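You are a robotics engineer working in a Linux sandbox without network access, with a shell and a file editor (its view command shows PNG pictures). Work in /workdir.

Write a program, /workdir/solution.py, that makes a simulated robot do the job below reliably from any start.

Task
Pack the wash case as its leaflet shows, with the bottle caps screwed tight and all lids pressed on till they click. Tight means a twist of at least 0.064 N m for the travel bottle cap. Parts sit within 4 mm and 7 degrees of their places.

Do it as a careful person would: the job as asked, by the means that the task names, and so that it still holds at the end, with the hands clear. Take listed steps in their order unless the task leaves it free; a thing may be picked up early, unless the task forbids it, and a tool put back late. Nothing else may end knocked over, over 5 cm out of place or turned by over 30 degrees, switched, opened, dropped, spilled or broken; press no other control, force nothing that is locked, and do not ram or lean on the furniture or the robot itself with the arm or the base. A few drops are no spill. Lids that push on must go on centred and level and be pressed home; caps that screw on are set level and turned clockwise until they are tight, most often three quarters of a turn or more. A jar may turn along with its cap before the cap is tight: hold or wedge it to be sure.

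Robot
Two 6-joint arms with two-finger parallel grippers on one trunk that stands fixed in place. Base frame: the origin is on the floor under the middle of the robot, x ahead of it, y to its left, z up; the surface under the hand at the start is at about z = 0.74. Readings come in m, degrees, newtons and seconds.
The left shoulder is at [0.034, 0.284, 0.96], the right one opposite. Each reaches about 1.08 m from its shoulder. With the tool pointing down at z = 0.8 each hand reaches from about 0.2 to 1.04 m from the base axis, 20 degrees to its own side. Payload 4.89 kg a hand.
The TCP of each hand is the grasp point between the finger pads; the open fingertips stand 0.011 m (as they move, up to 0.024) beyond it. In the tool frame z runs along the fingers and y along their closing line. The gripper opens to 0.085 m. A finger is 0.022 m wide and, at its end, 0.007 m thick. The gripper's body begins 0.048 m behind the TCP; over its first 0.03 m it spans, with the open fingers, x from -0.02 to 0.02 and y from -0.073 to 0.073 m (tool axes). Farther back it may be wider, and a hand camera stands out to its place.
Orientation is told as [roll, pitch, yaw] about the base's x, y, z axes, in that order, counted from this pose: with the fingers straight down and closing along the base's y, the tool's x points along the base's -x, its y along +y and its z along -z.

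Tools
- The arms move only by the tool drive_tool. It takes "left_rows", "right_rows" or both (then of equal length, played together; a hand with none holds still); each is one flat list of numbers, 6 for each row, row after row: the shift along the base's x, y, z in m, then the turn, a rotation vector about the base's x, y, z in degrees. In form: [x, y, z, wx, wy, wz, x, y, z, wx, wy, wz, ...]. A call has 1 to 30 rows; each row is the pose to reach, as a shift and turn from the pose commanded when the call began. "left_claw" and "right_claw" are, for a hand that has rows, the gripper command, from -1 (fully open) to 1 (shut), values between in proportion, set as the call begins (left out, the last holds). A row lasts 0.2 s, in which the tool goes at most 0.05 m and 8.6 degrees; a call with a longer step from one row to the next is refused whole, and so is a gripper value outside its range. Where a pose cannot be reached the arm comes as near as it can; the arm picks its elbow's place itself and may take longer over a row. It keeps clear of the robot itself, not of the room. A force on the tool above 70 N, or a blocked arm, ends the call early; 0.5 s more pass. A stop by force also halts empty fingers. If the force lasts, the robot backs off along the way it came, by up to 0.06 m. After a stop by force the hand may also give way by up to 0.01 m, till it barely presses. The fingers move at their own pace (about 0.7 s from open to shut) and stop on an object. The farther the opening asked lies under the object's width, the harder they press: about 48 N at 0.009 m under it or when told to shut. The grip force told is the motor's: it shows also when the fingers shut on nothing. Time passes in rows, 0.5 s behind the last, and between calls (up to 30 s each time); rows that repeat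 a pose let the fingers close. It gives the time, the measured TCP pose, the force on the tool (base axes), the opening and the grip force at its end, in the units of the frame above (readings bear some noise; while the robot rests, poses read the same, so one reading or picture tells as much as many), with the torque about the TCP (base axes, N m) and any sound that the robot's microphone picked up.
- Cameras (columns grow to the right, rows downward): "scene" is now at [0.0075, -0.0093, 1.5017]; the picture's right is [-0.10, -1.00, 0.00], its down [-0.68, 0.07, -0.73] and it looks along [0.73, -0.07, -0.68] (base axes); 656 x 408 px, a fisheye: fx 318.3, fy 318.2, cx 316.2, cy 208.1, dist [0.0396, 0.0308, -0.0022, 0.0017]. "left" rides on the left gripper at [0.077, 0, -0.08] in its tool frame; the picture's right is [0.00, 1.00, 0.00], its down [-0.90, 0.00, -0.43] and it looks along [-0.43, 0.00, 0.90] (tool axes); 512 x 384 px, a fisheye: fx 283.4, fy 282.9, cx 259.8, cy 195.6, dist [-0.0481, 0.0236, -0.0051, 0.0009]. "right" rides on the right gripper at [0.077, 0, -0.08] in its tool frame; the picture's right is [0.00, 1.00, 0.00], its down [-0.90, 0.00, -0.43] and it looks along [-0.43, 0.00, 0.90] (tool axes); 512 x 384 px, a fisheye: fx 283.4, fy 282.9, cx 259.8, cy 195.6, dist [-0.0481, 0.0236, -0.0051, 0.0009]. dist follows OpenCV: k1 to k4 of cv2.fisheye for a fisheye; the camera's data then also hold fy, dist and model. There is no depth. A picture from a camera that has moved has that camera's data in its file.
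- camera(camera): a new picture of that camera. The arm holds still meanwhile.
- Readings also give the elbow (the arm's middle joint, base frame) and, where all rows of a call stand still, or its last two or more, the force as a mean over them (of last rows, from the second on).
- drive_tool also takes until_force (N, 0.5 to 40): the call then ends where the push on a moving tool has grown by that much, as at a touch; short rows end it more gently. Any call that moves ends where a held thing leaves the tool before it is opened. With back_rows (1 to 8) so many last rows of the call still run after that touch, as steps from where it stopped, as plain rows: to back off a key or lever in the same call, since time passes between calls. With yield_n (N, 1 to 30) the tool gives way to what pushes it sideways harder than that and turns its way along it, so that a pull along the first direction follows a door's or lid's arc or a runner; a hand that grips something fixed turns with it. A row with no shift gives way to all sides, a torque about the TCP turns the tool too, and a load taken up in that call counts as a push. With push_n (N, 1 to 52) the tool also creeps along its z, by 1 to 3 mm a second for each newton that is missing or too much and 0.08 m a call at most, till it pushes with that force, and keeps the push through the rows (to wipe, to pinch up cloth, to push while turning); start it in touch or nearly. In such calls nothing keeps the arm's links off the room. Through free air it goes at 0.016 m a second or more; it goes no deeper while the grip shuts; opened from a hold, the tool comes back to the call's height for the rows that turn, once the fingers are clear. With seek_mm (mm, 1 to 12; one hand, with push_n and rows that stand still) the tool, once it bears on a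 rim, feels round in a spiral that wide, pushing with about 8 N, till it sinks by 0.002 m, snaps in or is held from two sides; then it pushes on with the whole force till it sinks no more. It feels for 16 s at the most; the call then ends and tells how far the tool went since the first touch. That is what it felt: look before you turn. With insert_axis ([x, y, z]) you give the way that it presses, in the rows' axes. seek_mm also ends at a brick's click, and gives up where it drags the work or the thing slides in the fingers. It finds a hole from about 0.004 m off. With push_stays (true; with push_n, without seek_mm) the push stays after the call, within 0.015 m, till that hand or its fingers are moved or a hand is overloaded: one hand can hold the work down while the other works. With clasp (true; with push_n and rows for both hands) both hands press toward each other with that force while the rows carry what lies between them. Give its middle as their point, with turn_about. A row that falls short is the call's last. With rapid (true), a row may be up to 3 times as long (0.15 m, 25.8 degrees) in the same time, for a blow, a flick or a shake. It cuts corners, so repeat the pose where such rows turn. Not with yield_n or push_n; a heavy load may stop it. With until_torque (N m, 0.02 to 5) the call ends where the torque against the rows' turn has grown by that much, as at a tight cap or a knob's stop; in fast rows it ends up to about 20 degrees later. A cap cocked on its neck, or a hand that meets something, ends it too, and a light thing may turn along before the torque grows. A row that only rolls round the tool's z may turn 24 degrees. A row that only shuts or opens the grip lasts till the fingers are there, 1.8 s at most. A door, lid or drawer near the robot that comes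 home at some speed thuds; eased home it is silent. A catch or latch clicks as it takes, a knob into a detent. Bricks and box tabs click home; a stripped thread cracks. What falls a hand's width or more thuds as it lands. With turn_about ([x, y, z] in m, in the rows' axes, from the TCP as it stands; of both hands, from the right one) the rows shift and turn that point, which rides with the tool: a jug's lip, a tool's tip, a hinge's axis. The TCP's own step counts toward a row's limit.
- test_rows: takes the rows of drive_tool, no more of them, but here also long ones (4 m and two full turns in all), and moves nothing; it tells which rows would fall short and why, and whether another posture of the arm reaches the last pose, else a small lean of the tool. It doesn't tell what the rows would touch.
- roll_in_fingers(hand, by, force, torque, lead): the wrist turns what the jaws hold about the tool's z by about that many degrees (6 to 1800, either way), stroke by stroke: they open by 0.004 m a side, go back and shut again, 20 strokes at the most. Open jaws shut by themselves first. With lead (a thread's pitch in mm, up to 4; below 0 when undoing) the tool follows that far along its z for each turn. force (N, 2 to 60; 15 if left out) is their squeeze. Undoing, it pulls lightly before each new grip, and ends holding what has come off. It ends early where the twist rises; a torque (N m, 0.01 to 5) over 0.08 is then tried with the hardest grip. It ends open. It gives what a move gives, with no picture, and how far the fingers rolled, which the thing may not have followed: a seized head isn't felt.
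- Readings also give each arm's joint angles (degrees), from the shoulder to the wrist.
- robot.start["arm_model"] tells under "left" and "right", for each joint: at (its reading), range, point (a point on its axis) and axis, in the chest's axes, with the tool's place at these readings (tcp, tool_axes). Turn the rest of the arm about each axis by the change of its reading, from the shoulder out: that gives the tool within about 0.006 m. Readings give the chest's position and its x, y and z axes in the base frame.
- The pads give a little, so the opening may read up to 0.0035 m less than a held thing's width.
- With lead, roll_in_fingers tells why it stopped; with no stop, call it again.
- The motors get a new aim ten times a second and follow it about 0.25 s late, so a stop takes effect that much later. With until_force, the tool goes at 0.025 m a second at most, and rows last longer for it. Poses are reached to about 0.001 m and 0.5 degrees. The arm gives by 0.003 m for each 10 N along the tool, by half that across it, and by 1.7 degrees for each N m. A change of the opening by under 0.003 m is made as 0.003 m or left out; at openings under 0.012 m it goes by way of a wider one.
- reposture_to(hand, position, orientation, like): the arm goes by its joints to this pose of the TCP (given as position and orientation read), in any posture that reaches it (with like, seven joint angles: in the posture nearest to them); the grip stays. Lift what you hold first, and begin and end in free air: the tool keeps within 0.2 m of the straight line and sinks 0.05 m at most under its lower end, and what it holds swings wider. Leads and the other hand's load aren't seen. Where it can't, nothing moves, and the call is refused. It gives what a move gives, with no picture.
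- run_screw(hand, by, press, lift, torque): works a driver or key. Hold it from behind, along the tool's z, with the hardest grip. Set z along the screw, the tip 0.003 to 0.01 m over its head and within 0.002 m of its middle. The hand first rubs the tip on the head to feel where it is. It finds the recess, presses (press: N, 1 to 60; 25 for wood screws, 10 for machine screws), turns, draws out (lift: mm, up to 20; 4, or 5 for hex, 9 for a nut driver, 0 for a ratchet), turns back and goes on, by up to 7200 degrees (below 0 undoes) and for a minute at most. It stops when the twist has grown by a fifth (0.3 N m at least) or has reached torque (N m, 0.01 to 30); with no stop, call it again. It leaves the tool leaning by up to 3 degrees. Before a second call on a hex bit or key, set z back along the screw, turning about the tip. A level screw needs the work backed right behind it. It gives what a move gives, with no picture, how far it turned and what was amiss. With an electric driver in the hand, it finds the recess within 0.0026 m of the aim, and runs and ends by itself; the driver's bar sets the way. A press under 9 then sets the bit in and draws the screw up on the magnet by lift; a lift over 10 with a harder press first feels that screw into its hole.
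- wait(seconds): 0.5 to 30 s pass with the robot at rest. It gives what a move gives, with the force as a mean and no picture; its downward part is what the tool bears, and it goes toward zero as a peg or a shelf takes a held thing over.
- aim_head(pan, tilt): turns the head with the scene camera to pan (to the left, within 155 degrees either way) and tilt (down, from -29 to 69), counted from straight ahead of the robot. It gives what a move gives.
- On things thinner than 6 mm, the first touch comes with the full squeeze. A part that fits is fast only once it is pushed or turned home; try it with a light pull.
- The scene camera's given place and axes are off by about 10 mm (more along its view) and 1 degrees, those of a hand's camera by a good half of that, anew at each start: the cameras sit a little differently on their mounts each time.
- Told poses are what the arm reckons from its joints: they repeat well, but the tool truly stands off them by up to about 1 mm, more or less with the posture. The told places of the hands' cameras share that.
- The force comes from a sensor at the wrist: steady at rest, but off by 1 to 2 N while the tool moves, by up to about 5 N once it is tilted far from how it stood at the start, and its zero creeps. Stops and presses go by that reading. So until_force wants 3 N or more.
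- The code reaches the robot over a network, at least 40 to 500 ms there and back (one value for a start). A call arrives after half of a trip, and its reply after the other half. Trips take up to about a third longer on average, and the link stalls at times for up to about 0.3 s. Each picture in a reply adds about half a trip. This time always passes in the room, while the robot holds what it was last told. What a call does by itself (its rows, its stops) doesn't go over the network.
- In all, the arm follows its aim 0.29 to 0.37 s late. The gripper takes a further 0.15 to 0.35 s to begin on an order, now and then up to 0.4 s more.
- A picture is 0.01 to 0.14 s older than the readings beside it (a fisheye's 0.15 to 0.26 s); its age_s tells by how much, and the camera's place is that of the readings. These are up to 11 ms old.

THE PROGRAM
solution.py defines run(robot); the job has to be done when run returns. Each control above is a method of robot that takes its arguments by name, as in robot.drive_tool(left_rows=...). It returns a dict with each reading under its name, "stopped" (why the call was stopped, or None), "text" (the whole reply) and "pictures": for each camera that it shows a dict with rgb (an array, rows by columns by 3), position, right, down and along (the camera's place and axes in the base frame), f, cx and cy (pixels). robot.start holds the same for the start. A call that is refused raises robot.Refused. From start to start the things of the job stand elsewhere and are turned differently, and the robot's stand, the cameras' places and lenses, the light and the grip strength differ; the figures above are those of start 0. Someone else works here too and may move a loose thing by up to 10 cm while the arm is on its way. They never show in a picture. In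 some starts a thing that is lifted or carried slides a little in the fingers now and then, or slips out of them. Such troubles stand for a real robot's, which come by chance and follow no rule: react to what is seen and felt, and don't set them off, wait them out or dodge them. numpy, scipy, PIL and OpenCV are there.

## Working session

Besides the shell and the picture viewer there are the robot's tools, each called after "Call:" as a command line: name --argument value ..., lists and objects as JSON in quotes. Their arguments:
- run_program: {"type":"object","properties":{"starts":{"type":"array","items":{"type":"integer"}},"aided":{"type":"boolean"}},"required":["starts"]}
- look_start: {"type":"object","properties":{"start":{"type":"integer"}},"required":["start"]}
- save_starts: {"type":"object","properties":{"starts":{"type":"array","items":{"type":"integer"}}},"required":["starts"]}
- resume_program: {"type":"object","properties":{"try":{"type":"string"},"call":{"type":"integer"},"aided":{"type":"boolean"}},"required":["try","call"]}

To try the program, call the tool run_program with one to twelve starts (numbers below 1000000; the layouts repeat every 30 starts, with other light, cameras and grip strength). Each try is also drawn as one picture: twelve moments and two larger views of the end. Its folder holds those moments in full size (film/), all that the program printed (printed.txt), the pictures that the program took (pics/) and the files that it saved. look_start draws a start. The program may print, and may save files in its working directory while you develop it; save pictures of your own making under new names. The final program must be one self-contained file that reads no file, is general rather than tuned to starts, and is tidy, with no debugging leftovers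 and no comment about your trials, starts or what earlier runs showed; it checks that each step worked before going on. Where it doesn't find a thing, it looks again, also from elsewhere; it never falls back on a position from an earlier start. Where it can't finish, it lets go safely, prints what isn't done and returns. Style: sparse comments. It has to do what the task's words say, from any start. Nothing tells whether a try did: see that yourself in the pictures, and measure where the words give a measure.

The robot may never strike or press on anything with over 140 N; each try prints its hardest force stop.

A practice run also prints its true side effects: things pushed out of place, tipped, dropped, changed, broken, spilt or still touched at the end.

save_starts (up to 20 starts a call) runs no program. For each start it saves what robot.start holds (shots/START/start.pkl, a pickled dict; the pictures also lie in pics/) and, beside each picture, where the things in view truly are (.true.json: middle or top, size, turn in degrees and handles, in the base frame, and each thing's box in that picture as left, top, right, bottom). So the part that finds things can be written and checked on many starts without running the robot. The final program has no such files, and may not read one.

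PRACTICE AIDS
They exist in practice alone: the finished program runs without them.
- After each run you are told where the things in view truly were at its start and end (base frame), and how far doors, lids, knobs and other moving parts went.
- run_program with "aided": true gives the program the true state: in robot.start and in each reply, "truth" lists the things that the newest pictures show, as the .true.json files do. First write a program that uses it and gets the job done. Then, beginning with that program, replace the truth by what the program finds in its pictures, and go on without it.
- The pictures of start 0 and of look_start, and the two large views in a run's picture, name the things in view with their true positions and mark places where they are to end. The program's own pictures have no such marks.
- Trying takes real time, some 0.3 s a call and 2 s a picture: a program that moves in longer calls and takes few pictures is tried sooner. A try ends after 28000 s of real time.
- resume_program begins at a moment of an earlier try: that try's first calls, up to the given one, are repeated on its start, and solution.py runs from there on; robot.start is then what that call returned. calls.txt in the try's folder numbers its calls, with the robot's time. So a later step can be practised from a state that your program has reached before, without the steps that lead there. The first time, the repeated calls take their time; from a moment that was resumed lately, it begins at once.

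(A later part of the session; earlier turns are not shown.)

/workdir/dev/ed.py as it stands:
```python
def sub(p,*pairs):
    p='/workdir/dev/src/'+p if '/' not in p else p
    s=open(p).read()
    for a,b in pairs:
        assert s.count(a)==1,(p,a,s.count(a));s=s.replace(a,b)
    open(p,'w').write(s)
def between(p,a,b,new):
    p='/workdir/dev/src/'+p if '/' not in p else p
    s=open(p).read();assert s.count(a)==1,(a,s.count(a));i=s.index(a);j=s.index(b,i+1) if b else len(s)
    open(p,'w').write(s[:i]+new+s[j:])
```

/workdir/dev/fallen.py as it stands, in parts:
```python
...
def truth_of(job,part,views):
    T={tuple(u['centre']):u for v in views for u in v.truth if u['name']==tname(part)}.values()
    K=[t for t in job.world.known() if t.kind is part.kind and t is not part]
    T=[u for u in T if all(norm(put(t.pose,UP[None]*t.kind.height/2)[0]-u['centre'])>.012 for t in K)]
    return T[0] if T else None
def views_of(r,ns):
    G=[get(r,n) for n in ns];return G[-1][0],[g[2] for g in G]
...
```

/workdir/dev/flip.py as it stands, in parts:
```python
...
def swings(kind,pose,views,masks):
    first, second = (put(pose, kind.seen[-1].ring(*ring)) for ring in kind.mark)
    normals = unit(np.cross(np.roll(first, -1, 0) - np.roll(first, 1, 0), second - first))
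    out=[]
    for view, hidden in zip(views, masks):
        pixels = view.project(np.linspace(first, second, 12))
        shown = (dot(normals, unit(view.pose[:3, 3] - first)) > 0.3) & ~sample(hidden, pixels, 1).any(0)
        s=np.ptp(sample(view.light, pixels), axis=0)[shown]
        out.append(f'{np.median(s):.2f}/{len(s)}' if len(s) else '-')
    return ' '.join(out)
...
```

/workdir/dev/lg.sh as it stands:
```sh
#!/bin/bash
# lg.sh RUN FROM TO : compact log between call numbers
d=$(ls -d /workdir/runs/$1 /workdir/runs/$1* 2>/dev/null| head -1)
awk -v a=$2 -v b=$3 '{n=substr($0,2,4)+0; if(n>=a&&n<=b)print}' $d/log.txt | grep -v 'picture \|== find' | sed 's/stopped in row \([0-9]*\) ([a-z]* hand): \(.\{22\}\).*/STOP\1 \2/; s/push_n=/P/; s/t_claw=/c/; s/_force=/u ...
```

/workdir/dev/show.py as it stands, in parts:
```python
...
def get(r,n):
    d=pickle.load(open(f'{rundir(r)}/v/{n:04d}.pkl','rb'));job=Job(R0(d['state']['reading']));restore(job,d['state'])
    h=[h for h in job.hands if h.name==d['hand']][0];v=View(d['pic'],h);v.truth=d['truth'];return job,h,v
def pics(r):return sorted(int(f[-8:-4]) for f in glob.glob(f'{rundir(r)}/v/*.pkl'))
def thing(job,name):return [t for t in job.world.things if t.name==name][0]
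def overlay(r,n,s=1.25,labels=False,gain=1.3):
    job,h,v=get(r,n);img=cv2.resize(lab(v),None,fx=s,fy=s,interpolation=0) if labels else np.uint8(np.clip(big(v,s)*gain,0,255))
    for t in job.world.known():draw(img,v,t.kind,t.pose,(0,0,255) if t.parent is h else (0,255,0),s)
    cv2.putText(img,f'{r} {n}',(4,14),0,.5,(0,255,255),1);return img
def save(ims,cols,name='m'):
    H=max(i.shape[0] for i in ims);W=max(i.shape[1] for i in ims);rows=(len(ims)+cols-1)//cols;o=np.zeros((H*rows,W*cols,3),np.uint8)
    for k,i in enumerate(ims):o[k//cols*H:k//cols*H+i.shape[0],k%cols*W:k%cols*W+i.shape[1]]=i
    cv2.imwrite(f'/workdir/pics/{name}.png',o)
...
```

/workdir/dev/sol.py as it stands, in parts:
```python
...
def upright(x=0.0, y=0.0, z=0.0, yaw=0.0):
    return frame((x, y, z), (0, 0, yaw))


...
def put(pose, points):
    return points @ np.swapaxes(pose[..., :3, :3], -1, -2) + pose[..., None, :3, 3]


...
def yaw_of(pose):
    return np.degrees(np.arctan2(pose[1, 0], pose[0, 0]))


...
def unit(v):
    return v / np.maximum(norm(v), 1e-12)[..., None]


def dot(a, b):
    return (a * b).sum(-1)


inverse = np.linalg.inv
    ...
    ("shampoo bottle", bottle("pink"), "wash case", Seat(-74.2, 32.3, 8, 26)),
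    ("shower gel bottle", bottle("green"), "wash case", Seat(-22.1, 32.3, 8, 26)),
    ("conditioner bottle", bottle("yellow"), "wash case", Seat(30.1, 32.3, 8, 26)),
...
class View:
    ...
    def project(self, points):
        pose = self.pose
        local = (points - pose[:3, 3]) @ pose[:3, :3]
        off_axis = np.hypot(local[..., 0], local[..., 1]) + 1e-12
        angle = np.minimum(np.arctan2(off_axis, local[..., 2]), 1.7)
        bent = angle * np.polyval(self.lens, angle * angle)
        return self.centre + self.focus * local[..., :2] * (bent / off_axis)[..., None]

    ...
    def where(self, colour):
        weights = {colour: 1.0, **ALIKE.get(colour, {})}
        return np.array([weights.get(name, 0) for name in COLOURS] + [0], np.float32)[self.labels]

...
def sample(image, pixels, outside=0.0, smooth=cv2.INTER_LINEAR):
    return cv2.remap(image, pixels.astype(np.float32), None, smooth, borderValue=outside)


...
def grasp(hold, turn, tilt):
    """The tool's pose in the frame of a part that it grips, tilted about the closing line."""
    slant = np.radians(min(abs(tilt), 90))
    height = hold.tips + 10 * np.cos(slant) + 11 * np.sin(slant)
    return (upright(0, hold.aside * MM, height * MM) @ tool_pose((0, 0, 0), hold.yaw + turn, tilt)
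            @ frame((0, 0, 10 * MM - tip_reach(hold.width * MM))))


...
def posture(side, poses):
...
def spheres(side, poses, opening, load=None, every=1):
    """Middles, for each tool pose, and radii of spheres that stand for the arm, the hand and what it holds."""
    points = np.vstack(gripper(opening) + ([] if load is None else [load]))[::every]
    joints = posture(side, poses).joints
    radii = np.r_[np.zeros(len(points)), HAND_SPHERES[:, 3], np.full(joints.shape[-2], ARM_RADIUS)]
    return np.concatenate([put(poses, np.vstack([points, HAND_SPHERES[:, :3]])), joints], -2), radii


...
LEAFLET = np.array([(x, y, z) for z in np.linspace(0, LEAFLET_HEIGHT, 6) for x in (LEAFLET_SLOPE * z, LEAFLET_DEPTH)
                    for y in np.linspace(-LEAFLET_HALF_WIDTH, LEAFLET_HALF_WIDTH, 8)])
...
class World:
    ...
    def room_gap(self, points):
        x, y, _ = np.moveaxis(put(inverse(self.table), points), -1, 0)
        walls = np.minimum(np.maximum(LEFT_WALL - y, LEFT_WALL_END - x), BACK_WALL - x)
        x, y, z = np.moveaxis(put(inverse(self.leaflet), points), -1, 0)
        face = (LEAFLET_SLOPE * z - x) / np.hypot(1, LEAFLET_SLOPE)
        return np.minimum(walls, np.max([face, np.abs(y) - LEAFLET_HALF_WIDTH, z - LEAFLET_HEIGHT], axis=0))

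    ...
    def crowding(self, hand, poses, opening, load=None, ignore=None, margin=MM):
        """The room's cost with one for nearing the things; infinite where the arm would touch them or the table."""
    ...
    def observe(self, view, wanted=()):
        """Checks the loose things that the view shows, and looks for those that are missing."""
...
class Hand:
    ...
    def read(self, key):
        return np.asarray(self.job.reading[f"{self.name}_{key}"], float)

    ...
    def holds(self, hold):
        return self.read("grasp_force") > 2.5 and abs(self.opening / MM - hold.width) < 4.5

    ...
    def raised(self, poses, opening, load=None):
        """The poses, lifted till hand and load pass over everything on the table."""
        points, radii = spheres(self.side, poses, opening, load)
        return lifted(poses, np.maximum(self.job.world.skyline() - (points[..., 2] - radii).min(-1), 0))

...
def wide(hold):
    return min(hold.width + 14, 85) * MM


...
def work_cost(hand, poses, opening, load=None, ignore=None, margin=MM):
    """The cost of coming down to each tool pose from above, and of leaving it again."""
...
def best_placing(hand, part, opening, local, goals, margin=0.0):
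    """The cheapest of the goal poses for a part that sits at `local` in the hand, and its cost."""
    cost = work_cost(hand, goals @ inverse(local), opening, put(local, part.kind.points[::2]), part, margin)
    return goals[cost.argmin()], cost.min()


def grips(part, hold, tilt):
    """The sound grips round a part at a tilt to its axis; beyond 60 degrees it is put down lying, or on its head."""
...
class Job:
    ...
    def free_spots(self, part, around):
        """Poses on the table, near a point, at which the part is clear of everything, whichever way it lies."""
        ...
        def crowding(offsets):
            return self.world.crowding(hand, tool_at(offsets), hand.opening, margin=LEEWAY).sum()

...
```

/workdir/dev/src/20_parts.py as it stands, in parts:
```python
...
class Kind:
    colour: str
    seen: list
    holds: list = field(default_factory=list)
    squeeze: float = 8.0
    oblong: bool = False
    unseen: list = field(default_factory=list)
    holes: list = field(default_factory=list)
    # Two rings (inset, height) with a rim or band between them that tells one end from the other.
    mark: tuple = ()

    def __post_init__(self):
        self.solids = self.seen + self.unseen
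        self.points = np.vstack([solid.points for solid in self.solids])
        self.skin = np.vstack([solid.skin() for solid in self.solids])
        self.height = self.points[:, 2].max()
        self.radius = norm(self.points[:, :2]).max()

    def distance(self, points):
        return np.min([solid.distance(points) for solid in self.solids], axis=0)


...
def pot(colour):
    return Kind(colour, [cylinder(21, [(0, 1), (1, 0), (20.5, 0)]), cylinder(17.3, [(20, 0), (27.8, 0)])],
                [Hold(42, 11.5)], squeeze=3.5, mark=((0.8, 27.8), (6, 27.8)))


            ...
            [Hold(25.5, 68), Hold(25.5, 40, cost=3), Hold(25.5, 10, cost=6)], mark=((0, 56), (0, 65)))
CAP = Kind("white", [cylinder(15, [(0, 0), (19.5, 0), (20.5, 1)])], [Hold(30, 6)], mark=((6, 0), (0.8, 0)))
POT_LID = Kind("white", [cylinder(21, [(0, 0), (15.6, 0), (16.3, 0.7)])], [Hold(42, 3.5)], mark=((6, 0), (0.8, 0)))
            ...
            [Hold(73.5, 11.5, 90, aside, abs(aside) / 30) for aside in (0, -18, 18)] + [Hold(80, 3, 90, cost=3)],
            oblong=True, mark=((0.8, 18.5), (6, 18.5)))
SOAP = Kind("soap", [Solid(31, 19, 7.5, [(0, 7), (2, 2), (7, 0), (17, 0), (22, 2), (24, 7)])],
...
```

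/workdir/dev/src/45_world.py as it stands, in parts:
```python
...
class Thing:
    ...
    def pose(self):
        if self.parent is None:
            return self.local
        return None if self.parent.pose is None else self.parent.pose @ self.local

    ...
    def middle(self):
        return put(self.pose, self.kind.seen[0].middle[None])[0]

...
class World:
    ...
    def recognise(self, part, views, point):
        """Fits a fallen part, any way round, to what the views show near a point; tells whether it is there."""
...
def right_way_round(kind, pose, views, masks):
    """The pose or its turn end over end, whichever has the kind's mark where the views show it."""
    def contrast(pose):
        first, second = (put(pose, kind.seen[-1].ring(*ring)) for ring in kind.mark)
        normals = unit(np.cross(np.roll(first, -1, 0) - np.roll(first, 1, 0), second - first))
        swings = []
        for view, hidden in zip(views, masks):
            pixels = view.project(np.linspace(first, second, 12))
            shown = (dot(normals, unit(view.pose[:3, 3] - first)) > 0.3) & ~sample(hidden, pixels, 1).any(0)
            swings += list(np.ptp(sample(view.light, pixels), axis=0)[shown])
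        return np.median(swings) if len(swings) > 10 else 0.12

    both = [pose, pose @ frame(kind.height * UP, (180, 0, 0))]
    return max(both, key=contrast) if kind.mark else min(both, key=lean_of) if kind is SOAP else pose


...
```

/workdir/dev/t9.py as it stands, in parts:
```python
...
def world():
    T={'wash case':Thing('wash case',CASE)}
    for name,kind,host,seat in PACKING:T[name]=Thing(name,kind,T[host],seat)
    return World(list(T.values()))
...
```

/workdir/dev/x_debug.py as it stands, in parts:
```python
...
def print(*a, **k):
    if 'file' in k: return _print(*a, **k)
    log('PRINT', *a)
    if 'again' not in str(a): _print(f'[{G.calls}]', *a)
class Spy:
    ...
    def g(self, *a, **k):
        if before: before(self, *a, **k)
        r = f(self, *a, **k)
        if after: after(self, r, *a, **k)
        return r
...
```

View /workdir/pics/m.png

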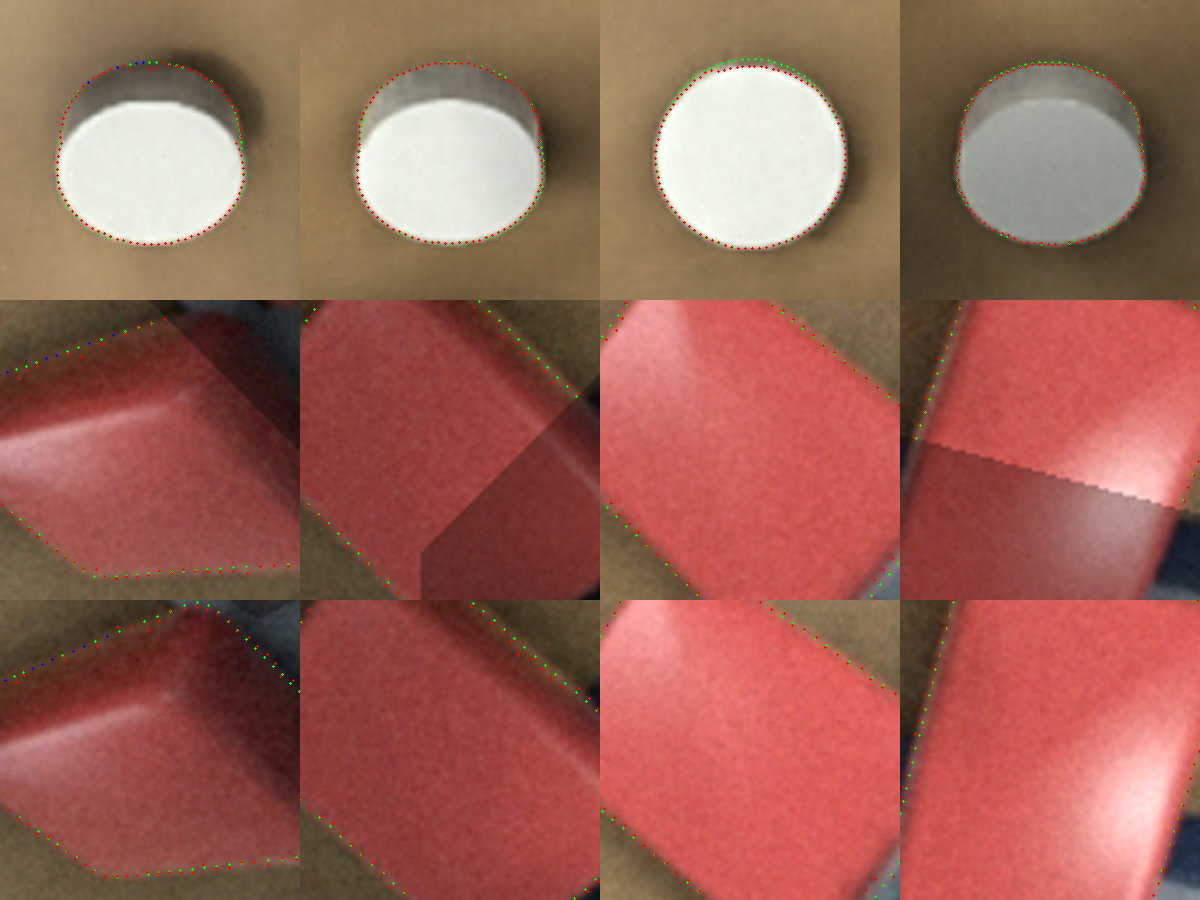

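```bash
cd /workdir/dev; cat > /tmp/e6.py <<'EOF'
import sys; sys.path.insert(0,'/workdir/dev')
from ed import *
s=open('/workdir/dev/src/20_parts.py').read().replace("mark=((6, 0), (0.8, 0))","mark=((0.5, 0), (7, 0))").replace("((0.8, 27.8), (6, 27.8))","((0.5, 27.8), (7, 27.8))").replace("((0.8, 18.5), (6, 18.5))","((0.5, 18.5), (7, 18.5))")
s=s.replace("with a rim or band between them that tells","with a bright rim or band between them that tells")
open('/workdir/dev/src/20_parts.py','w').write(s)
between('45_world.py','''        swings = []''','''    both = [pose''','''        normals *= np.sign(dot(normals, first - put(pose, kind.seen[0].middle[None])))[:, None]
        falls = []
        for view, hidden in zip(views, masks):
            pixels = view.project(np.linspace(first, second, 14))
            shown = (dot(normals, unit(view.pose[:3, 3] - first)) > 0.3) & ~sample(hidden, pixels, 1).any(0)
            light = sample(view.light, pixels)
            falls += list((np.maximum.accumulate(light) - light).max(0)[shown])
        return np.median(falls) if len(falls) > 10 else 0.12

''')
sub('/workdir/dev/flip.py',("    out=[]\n","    out=[];normals *= np.sign(dot(normals, first - put(pose, kind.seen[0].middle[None])))[:, None]\n"),
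("s=np.ptp(sample(view.light, pixels), axis=0)[shown]","L=sample(view.light, pixels);s=(np.maximum.accumulate(L)-L).max(0)[shown]"))
EOF
python3 /tmp/e6.py; ./build.sh; python3 flip.py 031_start{25,28,29,27}; ./lg.sh 031_start26 58 70 'errs\|fit' | grep '==\|RECO'; cat > /tmp/p.py <<'EOF'
import sys;sys.path.insert(0,'/workdir/dev')
from fallen import *
for r,name,ns in(('031_start26','shampoo bottle',[83,85,87,89]),):
    job,V=views_of(r,ns);part=thing(job,name);u=truth_of(job,part,V);job.world.recognise(part,V,np.array(u['centre']));print(u['centre'],part.pose[:3,2],job.world.table[:3,3])
    spots=job.free_spots(part,(job.world.table @ upright(-0.18, -0.1 if part.middle[1] < 0 else 0.15))[:3, 3]);print(spots[::12,:2,3].round(2))
    for tilt in(-60,-48,-36,-30,30,36,48,60):
      for hold in part.kind.holds[:2]:
        o=list(grips(part,hold,tilt))
        if not o:continue
        for h in job.hands:
            c=work_cost(h,part.pose@np.array([g.grasp for g in o]),wide(hold))+[g.cost for g in o];g=o[c.argmin()]
            if np.isfinite(c.min()):print(tilt,hold.tips,h.name,c.min().round(1),best_placing(h,part,wide(hold),inverse(g.grasp),spots@g.rest)[1])
save([overlay('031_start26',79,1.2),overlay('031_start26',110,1.2)],2)
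EOF
python3 /tmp/p.py
```

```text
start25 day cream pot 425 true 0 got 0 | 1.08/40 0.63/40 0.75/40 1.05/40 | other - - - - 2
start25 night cream pot 483 true 0 got 0 | 1.27/40 0.83/40 0.78/40 0.97/40 | other - - - - 2
start25 night cream pot 515 true 0 got 0 | 1.20/40 0.68/40 0.82/40 1.04/40 | other - - - - 2
start25 day cream pot's lid 570 true 180 got 180 | 0.58/40 0.40/40 0.46/40 0.69/40 | other - - - - 2
start25 day cream pot's lid 602 true 90 got 90 | - - - 0.31/40 | other 0.11/40 - - - 2
start25 day cream pot's lid 634 true 0 got 0 | - - - - | other 0.01/40 0.00/40 0.01/40 0.01/40 2
start25 soap dish 729 true 0 got 1 | 0.82/40 0.55/40 0.66/40 0.59/40 | other - - - - 7
start25 soap dish 761 true 0 got 0 | 0.74/40 0.49/40 0.61/40 0.63/40 | other - - - - 9
start25 soap dish lid 878 true 29 got 29 | - - - - | other 0.00/40 0.01/40 0.01/40 0.01/36 7
start25 soap dish lid 902 true 29 got 29 | - - - - | other 0.00/40 0.01/40 0.00/40 0.01/36 7
start28 shampoo bottle's cap 131 true 0 got 0 | - - - - | other 0.01/40 0.01/40 0.01/40 0.01/40 2
start29 day cream pot 314 true 0 got 0 | 0.87/40 0.59/40 0.76/40 1.00/40 | other - - - - 3
start29 night cream pot 368 true 0 got 0 | 1.03/40 0.70/40 0.78/40 1.22/40 | other - - - - 3
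031_start27 shampoo bottle's cap fail
58 RECOGNISE shampoo bottle True [0.85 0.37 0.76] views 4 lean 91 err [0.68 0.11 0.59] parent False truth [0.862, 0.371, 0.758] 90
58 == stage shampoo bottle
58 == pick shampoo bottle left Hold(width=36, tips=42, yaw=0.0, aside=0.0, cost=0.0) lean 90 rest 90 cost 30.0
68 == set_down left 
[0.825, 0.304, 0.758] [ 0.984 -0.176 -0.008] [0.926 0.056 0.74 ]
[[0.83 0.31]
 [0.88 0.26]
 [0.8  0.38]
 [0.87 0.36]
 [0.93 0.31]
 [0.85 0.43]
 [0.8  0.48]
 [1.05 0.46]]
```

View /workdir/pics/m.png

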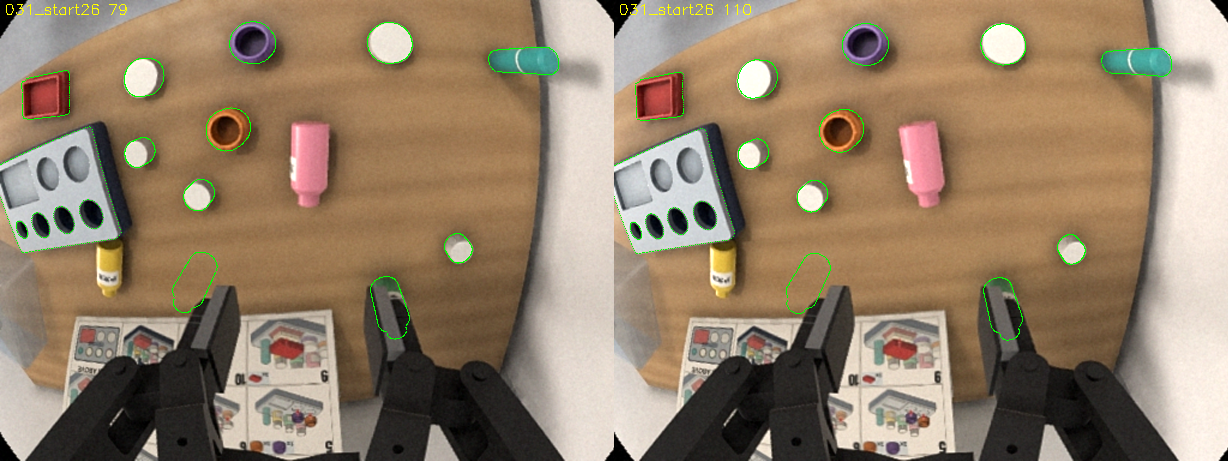

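```bash
cd /workdir/dev; cat > /tmp/p.py <<'EOF'
import sys;sys.path.insert(0,'/workdir/dev')
from fallen import *
r='031_start20';n=[k for k in pics(r) if k>115][0];job,h,v=get(r,n);w=job.world;part=thing(job,'shower gel bottle')
if part.pose is None:w.observe(v)
print(part.pose[:3,3],'in leaflet',put(inverse(w.leaflet),part.pose[None,:3,3]),'in table',put(inverse(w.table),part.pose[None,:3,3]),(inverse(w.table)@w.leaflet)[:2,3],yaw_of(w.leaflet))
for hold in part.kind.holds:
  for tilt in range(0,70,6):
    G=np.array([part.pose@grasp(hold,t,s*tilt) for t in range(0,360,10) for s in(1,-1)])
    p,rad=spheres(1,G,wide(hold));a=posture(1,G);gap=(w.room_gap(p)-rad).min(-1);ok=a.excess<0
    if ok.any():
        i=np.argmax(np.where(ok,gap,-9));H=h.raised(G[ok],wide(hold));c=w.crowding(h,G,wide(hold))
        print(hold.tips,tilt,'reach',ok.sum(),'best gap',gap[i].round(3),'rad',rad[(w.room_gap(p[i])-rad).argmin()],'bend',a.bend[i].round(),'crowd',c.min().round(1),'work',work_cost(h,G,wide(hold)).min().round(1))
img=overlay(r,n,2)
for x,y in v.project(put(w.leaflet,LEAFLET)):cv2.circle(img,(int(2*x),int(2*y)),3,(0,0,255),-1)
save([img],1)
EOF
python3 /tmp/p.py
```

```text
[1.083 0.382 0.74 ] in leaflet [[0.104 0.26  0.   ]] in table [[0.208 0.275 0.   ]] [0.09  0.021] -2.95
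42 30 reach 8 best gap -0.01 rad 0.0 bend 20.0 crowd inf work inf
42 36 reach 14 best gap 0.002 rad 0.062 bend 16.0 crowd inf work inf
42 42 reach 14 best gap 0.001 rad 0.0 bend 33.0 crowd inf work inf
42 48 reach 18 best gap 0.002 rad 0.062 bend 37.0 crowd inf work inf
42 54 reach 16 best gap -0.003 rad 0.0 bend 43.0 crowd inf work inf
42 60 reach 16 best gap -0.002 rad 0.0 bend 44.0 crowd inf work inf
42 66 reach 14 best gap -0.001 rad 0.0 bend 42.0 crowd inf work inf
20 30 reach 8 best gap -0.01 rad 0.0 bend 20.0 crowd inf work inf
20 36 reach 14 best gap 0.002 rad 0.062 bend 16.0 crowd inf work inf
20 42 reach 14 best gap 0.001 rad 0.0 bend 32.0 crowd inf work inf
20 48 reach 18 best gap 0.002 rad 0.062 bend 36.0 crowd inf work inf
20 54 reach 16 best gap -0.003 rad 0.0 bend 42.0 crowd inf work inf
20 60 reach 14 best gap -0.002 rad 0.0 bend 42.0 crowd inf work inf
20 66 reach 12 best gap -0.001 rad 0.0 bend 41.0 crowd inf work inf
72.5 30 reach 8 best gap -0.001 rad 0.0 bend 20.0 crowd inf work inf
72.5 36 reach 14 best gap 0.005 rad 0.0 bend 26.0 crowd inf work inf
72.5 42 reach 14 best gap 0.007 rad 0.0 bend 33.0 crowd inf work inf
72.5 48 reach 18 best gap 0.003 rad 0.0 bend 42.0 crowd inf work inf
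72.5 54 reach 16 best gap 0.004 rad 0.0 bend 45.0 crowd inf work inf
72.5 60 reach 16 best gap 0.005 rad 0.0 bend 46.0 crowd inf work inf
72.5 66 reach 16 best gap 0.006 rad 0.0 bend 45.0 crowd inf work inf
```

View /workdir/pics/m.png

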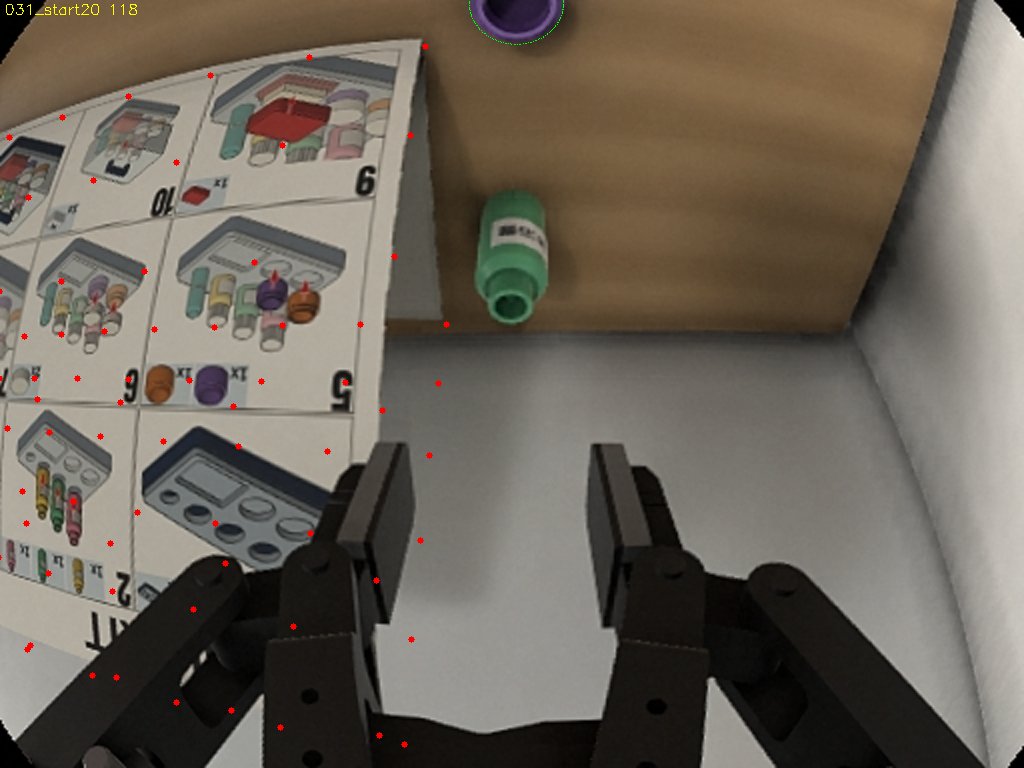

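```bash
cd /workdir; ls; ls dev dev/src; wc -l dev/src/*; cat dev/build.sh; cat dev/cfg.json
```

```text
dev
lay.py
lay2.py
pics
runs
shots
solution.py
start0
dev:
b1.pkl
b1.py
b2.py
b3.py
b4.py
ba.py
build.sh
cam.py
carries.pkl
cfg.json
col0.py
conf.py
data.py
e1.py
e10.py
e11.py
e12.py
e2.py
e3.py
e4.py
e5.py
e6.py
e7.py
e8.py
e9.py
ed.py
endoff.py
ev.sh
fake.py
fallen.py
flip.py
grips.py
held.py
hist.py
ins.py
k0left.npy
kin.py
leaf.py
lg.sh
lib0.py
lib1.py
mont.py
mv.py
r1.py
reach.py
scat.py
show.py
slides.py
sol.py
src
src_bak1
survey.pkl
t1.py
t10.py
t11.py
t2.py
t3.py
t4.py
t5.py
t6.py
t7.py
t8.py
t9.py
t_table.py
tables.pkl
tones.pkl
viz.py
x_corner.py
x_debug.py
x_drop.py
x_e1.py
x_seek.py
x_survey.py

dev/src:
10_base.py
20_parts.py
30_view.py
35_fit.py
40_arm.py
45_world.py
50_hand.py
55_plan.py
60_job.py
  109 dev/src/10_base.py
  131 dev/src/20_parts.py
  118 dev/src/30_view.py
  179 dev/src/35_fit.py
   94 dev/src/40_arm.py
  357 dev/src/45_world.py
  208 dev/src/50_hand.py
  121 dev/src/55_plan.py
  480 dev/src/60_job.py
 1797 total
#!/bin/bash
cd /workdir/dev
python3 - "$@" <<'PY'
import glob,sys
parts=[open(f).read().strip('\n') for f in sorted(glob.glob('src/*.py'))]
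src='\n\n\n'.join(parts)+'\n'
open('sol.py','w').write(src)
if len(sys.argv)>1:
    extra=''.join('\n\n'+open(f).read() for f in sys.argv[1:] if f!='final')
    open('../solution.py','w').write(src+extra)
PY
{"drop":0.6,"seed":2,"span":[0.3,1.15]}
```

```bash
cd /workdir/dev/src; cat 10_base.py 20_parts.py
```

```text
"""Packs the wash case as its leaflet shows, guided by the hand cameras and by touch."""
from dataclasses import dataclass, field
from functools import lru_cache

import cv2
import numpy as np
from scipy.ndimage import gaussian_filter, gaussian_filter1d
from scipy.sparse import csgraph, csr_matrix
from scipy.spatial.transform import Rotation

MM = 0.001
TABLE = 0.74
UP = np.array([0.0, 0.0, 1.0])
FINGERS_DOWN = np.diag([-1.0, 1.0, -1.0, 1.0])


class Trouble(Exception):
    """A step did not work out."""


class Moved(Trouble):
    """Things no longer stand as they did when the step was planned."""


# ---------------------------------------------------------------- poses

def frame(shift=(0, 0, 0), turn=(0, 0, 0)):
    """Pose from a shift in metres and a rotation vector in degrees."""
    pose = np.eye(4)
    pose[:3, :3] = cv2.Rodrigues(np.radians(np.asarray(turn, float)))[0]
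    pose[:3, 3] = shift
    return pose


def upright(x=0.0, y=0.0, z=0.0, yaw=0.0):
    return frame((x, y, z), (0, 0, yaw))


def tool_pose(position, yaw, pitch=0.0, roll=0.0):
    return upright(*position, yaw) @ frame(turn=(0, pitch, 0)) @ frame(turn=(roll, 0, 0)) @ FINGERS_DOWN


def tool_angles(pose):
    return Rotation.from_matrix((pose @ FINGERS_DOWN)[:3, :3]).as_euler("ZYX", degrees=True)


def shifted(pose, shift):
    change = np.zeros(np.shape(shift)[:-1] + (4, 4))
    change[..., :3, 3] = shift
    return pose + change


def lifted(pose, height):
    return shifted(pose, np.multiply.outer(height, UP))


def backed_off(tool, height):
    """A tool pose lifted without moving along its closing line."""
    closing = tool[..., :3, 1]
    way = UP - closing * closing[..., 2:]
    return shifted(tool, way * height / way[..., 2:])


def nudged(pose, shift, turn):
    """The pose shifted along, and turned in its place about, the base's axes."""
    return frame(pose[:3, 3] + shift, turn) @ shifted(pose, -pose[:3, 3])


def turn_between(a, b):
    return Rotation.from_matrix(b[:3, :3] @ a[:3, :3].T).as_rotvec(degrees=True)


def put(pose, points):
    return points @ np.swapaxes(pose[..., :3, :3], -1, -2) + pose[..., None, :3, 3]


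def lowest(pose, points):
    return put(pose, points)[..., 2].min(-1)


def highest(pose, points):
    return put(pose, points)[..., 2].max(-1)


def yaw_of(pose):
    return np.degrees(np.arctan2(pose[1, 0], pose[0, 0]))


def lean_of(pose):
    return np.degrees(np.arccos(np.clip(pose[2, 2], -1, 1)))


def wrap(angle):
    return (angle + 180) % 360 - 180


def norm(v):
    return np.linalg.norm(v, axis=-1)


def unit(v):
    return v / np.maximum(norm(v), 1e-12)[..., None]


def dot(a, b):
    return (a * b).sum(-1)


inverse = np.linalg.inv
# ---------------------------------------------------------------- the things, in millimetres

CIRCLE = np.array([(np.cos(angle), np.sin(angle)) for angle in (np.arange(40) + 0.5) * np.pi / 20])


class Solid:
    """A rounded box or cylinder; each level is a height and how far the side is set in there."""

    def __init__(self, half_x, half_y, radius, levels, x=0.0, y=0.0):
        corners = np.sign(CIRCLE) * (half_x - radius, half_y - radius) + (x, y)
        self.points = MM * np.vstack([np.c_[corners + (radius - inset) * CIRCLE, np.full(40, z)]
                                      for z, inset in levels])
        low, high = levels[0][0], levels[-1][0]
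        self.middle = MM * np.array([x, y, (low + high) / 2])
        self.core = MM * np.array([half_x - radius, half_y - radius])
        self.radius, self.half_height = MM * radius, MM * (high - low) / 2

    def distance(self, points):
        offset = np.abs(points - self.middle)
        x, y = offset[..., 0] - self.core[0], offset[..., 1] - self.core[1]
        side = np.hypot(np.maximum(x, 0), np.maximum(y, 0)) + np.minimum(np.maximum(x, y), 0) - self.radius
        top = offset[..., 2] - self.half_height
        return np.hypot(np.maximum(side, 0), np.maximum(top, 0)) + np.minimum(np.maximum(side, top), 0)

    def skin(self):
        """Points all over the surface, on the faces as well as at the corners."""
        axes = [np.linspace(-half, half, int(half / 0.01) + 2) for half in (*self.core + self.radius, self.half_height)]
        grid = self.middle + np.stack(np.meshgrid(*axes), -1).reshape(-1, 3)
        return np.vstack([self.points[::2], grid[np.abs(self.distance(grid)) < MM]])

    def ring(self, inset, z):
        half = self.core + self.radius
        round_it = CIRCLE / np.abs(CIRCLE).max(1, keepdims=True) if self.core.any() else CIRCLE
        return np.c_[round_it * (half - inset * MM), np.full(len(CIRCLE), z * MM)]


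def cylinder(radius, levels, x=0.0, y=0.0):
    return Solid(radius, radius, radius, levels, x, y)


@dataclass
class Hold:
    """A way to grip a part: its width there, the height of the fingertips, the way across it."""
    width: float
    tips: float
    yaw: float = 0.0
    aside: float = 0.0
    cost: float = 0.0


@dataclass
class Kind:
    colour: str
    seen: list
    holds: list = field(default_factory=list)
    squeeze: float = 8.0
    oblong: bool = False
    unseen: list = field(default_factory=list)
    holes: list = field(default_factory=list)
    # Two rings (inset, height) with a bright rim or band between them that tells one end from the other.
    mark: tuple = ()

    def __post_init__(self):
        self.solids = self.seen + self.unseen
        self.points = np.vstack([solid.points for solid in self.solids])
        self.skin = np.vstack([solid.skin() for solid in self.solids])
        self.height = self.points[:, 2].max()
        self.radius = norm(self.points[:, :2]).max()

    def distance(self, points):
        return np.min([solid.distance(points) for solid in self.solids], axis=0)


def bottle(colour):
    return Kind(colour, [cylinder(18, [(0, 1), (1, 0), (64, 0), (70, 5)]), cylinder(10.5, [(70, 0), (83, 0)])],
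                [Hold(36, 42), Hold(36, 20, cost=3), Hold(21, 72.5, cost=4)])


def pot(colour):
    return Kind(colour, [cylinder(21, [(0, 1), (1, 0), (20.5, 0)]), cylinder(17.3, [(20, 0), (27.8, 0)])],
                [Hold(42, 11.5)], squeeze=3.5, mark=((0.5, 27.8), (7, 27.8)))


TUBE = Kind("teal", [cylinder(12.6, [(0, 2), (2, 0), (94, 0), (96.8, 1.2), (98, 4)])],
            [Hold(25.5, 68), Hold(25.5, 40, cost=3), Hold(25.5, 10, cost=6)], mark=((0, 56), (0, 65)))
CAP = Kind("white", [cylinder(15, [(0, 0), (19.5, 0), (20.5, 1)])], [Hold(30, 6)], mark=((0.5, 0), (7, 0)))
POT_LID = Kind("white", [cylinder(21, [(0, 0), (15.6, 0), (16.3, 0.7)])], [Hold(42, 3.5)], mark=((0.5, 0), (7, 0)))
DISH = Kind("red", [Solid(40, 28, 5, [(0, 1.4), (1.4, 0), (10, 0)]), Solid(36.8, 24.8, 2, [(10, 0), (18.5, 0)])],
            [Hold(73.5, 11.5, 90, aside, abs(aside) / 30) for aside in (0, -18, 18)] + [Hold(80, 3, 90, cost=3)],
            oblong=True, mark=((0.5, 18.5), (7, 18.5)))
SOAP = Kind("soap", [Solid(31, 19, 7.5, [(0, 7), (2, 2), (7, 0), (17, 0), (22, 2), (24, 7)])],
            [Hold(62, 11, 90), Hold(38, 11, cost=0.5)], squeeze=4.5, oblong=True)
DISH_LID = Kind("red", [Solid(39.9, 27.9, 5, [(0, 0.5), (0.5, 0), (17.6, 0), (20.4, 1.2), (21.6, 4)])],
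                [Hold(80, 10, 90, aside, cost) for aside, cost in ((0, 0), (-19, 0.6), (19, 0.6), (-22, 5), (22, 5))],
                oblong=True, mark=((0.5, 0), (7, 0)))
CASE_LID = Kind("navy", [Solid(39.1, 6.4, 1, [(105.3, 0), (114, 0)])]
                + [Solid(4.5, 6.4, 1, [(90, 0), (106, 0)], x) for x in (-34.6, 34.6)],
                [Hold(13.5, 94)], squeeze=14, oblong=True, unseen=[Solid(109, 71.5, 8, [(0, 0), (90, 0)])])
CASE = Kind("tray", [Solid(105.2, 67.8, 6, [(25, 0), (34, 0)])], oblong=True,
            unseen=[Solid(109, 71.5, 8, [(0, 0), (25, 0)])],
            holes=[(-74.2, 32.3, 18.7), (-22.1, 32.3, 18.7), (30.1, 32.3, 18.7), (79.4, 32.3, 13.7)])


@dataclass
class Seat:
    """Where a part's foot belongs on its host; how much higher it stands on the rim, and when just set in."""
    x: float
    y: float
    z: float
    rim: float
    loose: float = 0.0
    fasten: str = ""


# The leaflet's steps in their order: name, kind, host, seat.
PACKING = [
    ("shampoo bottle", bottle("pink"), "wash case", Seat(-74.2, 32.3, 8, 26)),
    ("shower gel bottle", bottle("green"), "wash case", Seat(-22.1, 32.3, 8, 26)),
    ("conditioner bottle", bottle("yellow"), "wash case", Seat(30.1, 32.3, 8, 26)),
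    *[(f"{name} bottle's cap", CAP, f"{name} bottle", Seat(0, 0, 70, 13, 5, "screw"))
      for name in ("shampoo", "shower gel", "conditioner")],
    ("toothbrush tube", TUBE, "wash case", Seat(79.4, 32.3, 5, 29)),
    ("day cream pot", pot("orange"), "wash case", Seat(-74.2, -31.1, 25, 9)),
    ("night cream pot", pot("purple"), "wash case", Seat(-19.1, -31.1, 25, 9)),
    *[(f"{name} cream pot's lid", POT_LID, f"{name} cream pot", Seat(0, 0, 22, 6, 1, "press"))
      for name in ("day", "night")],
    ("soap dish", DISH, "wash case", Seat(54.1, -31.1, 26, 8)),
    ("soap", SOAP, "soap dish", Seat(0, 0, 5, 14, 3.5)),
    ("soap dish lid", DISH_LID, "soap dish", Seat(0, 0, 12, 7, 1, "press")),
    ("wash case lid", CASE_LID, "wash case", Seat(0, 0, 24, 10, 1, "press")),
]
```

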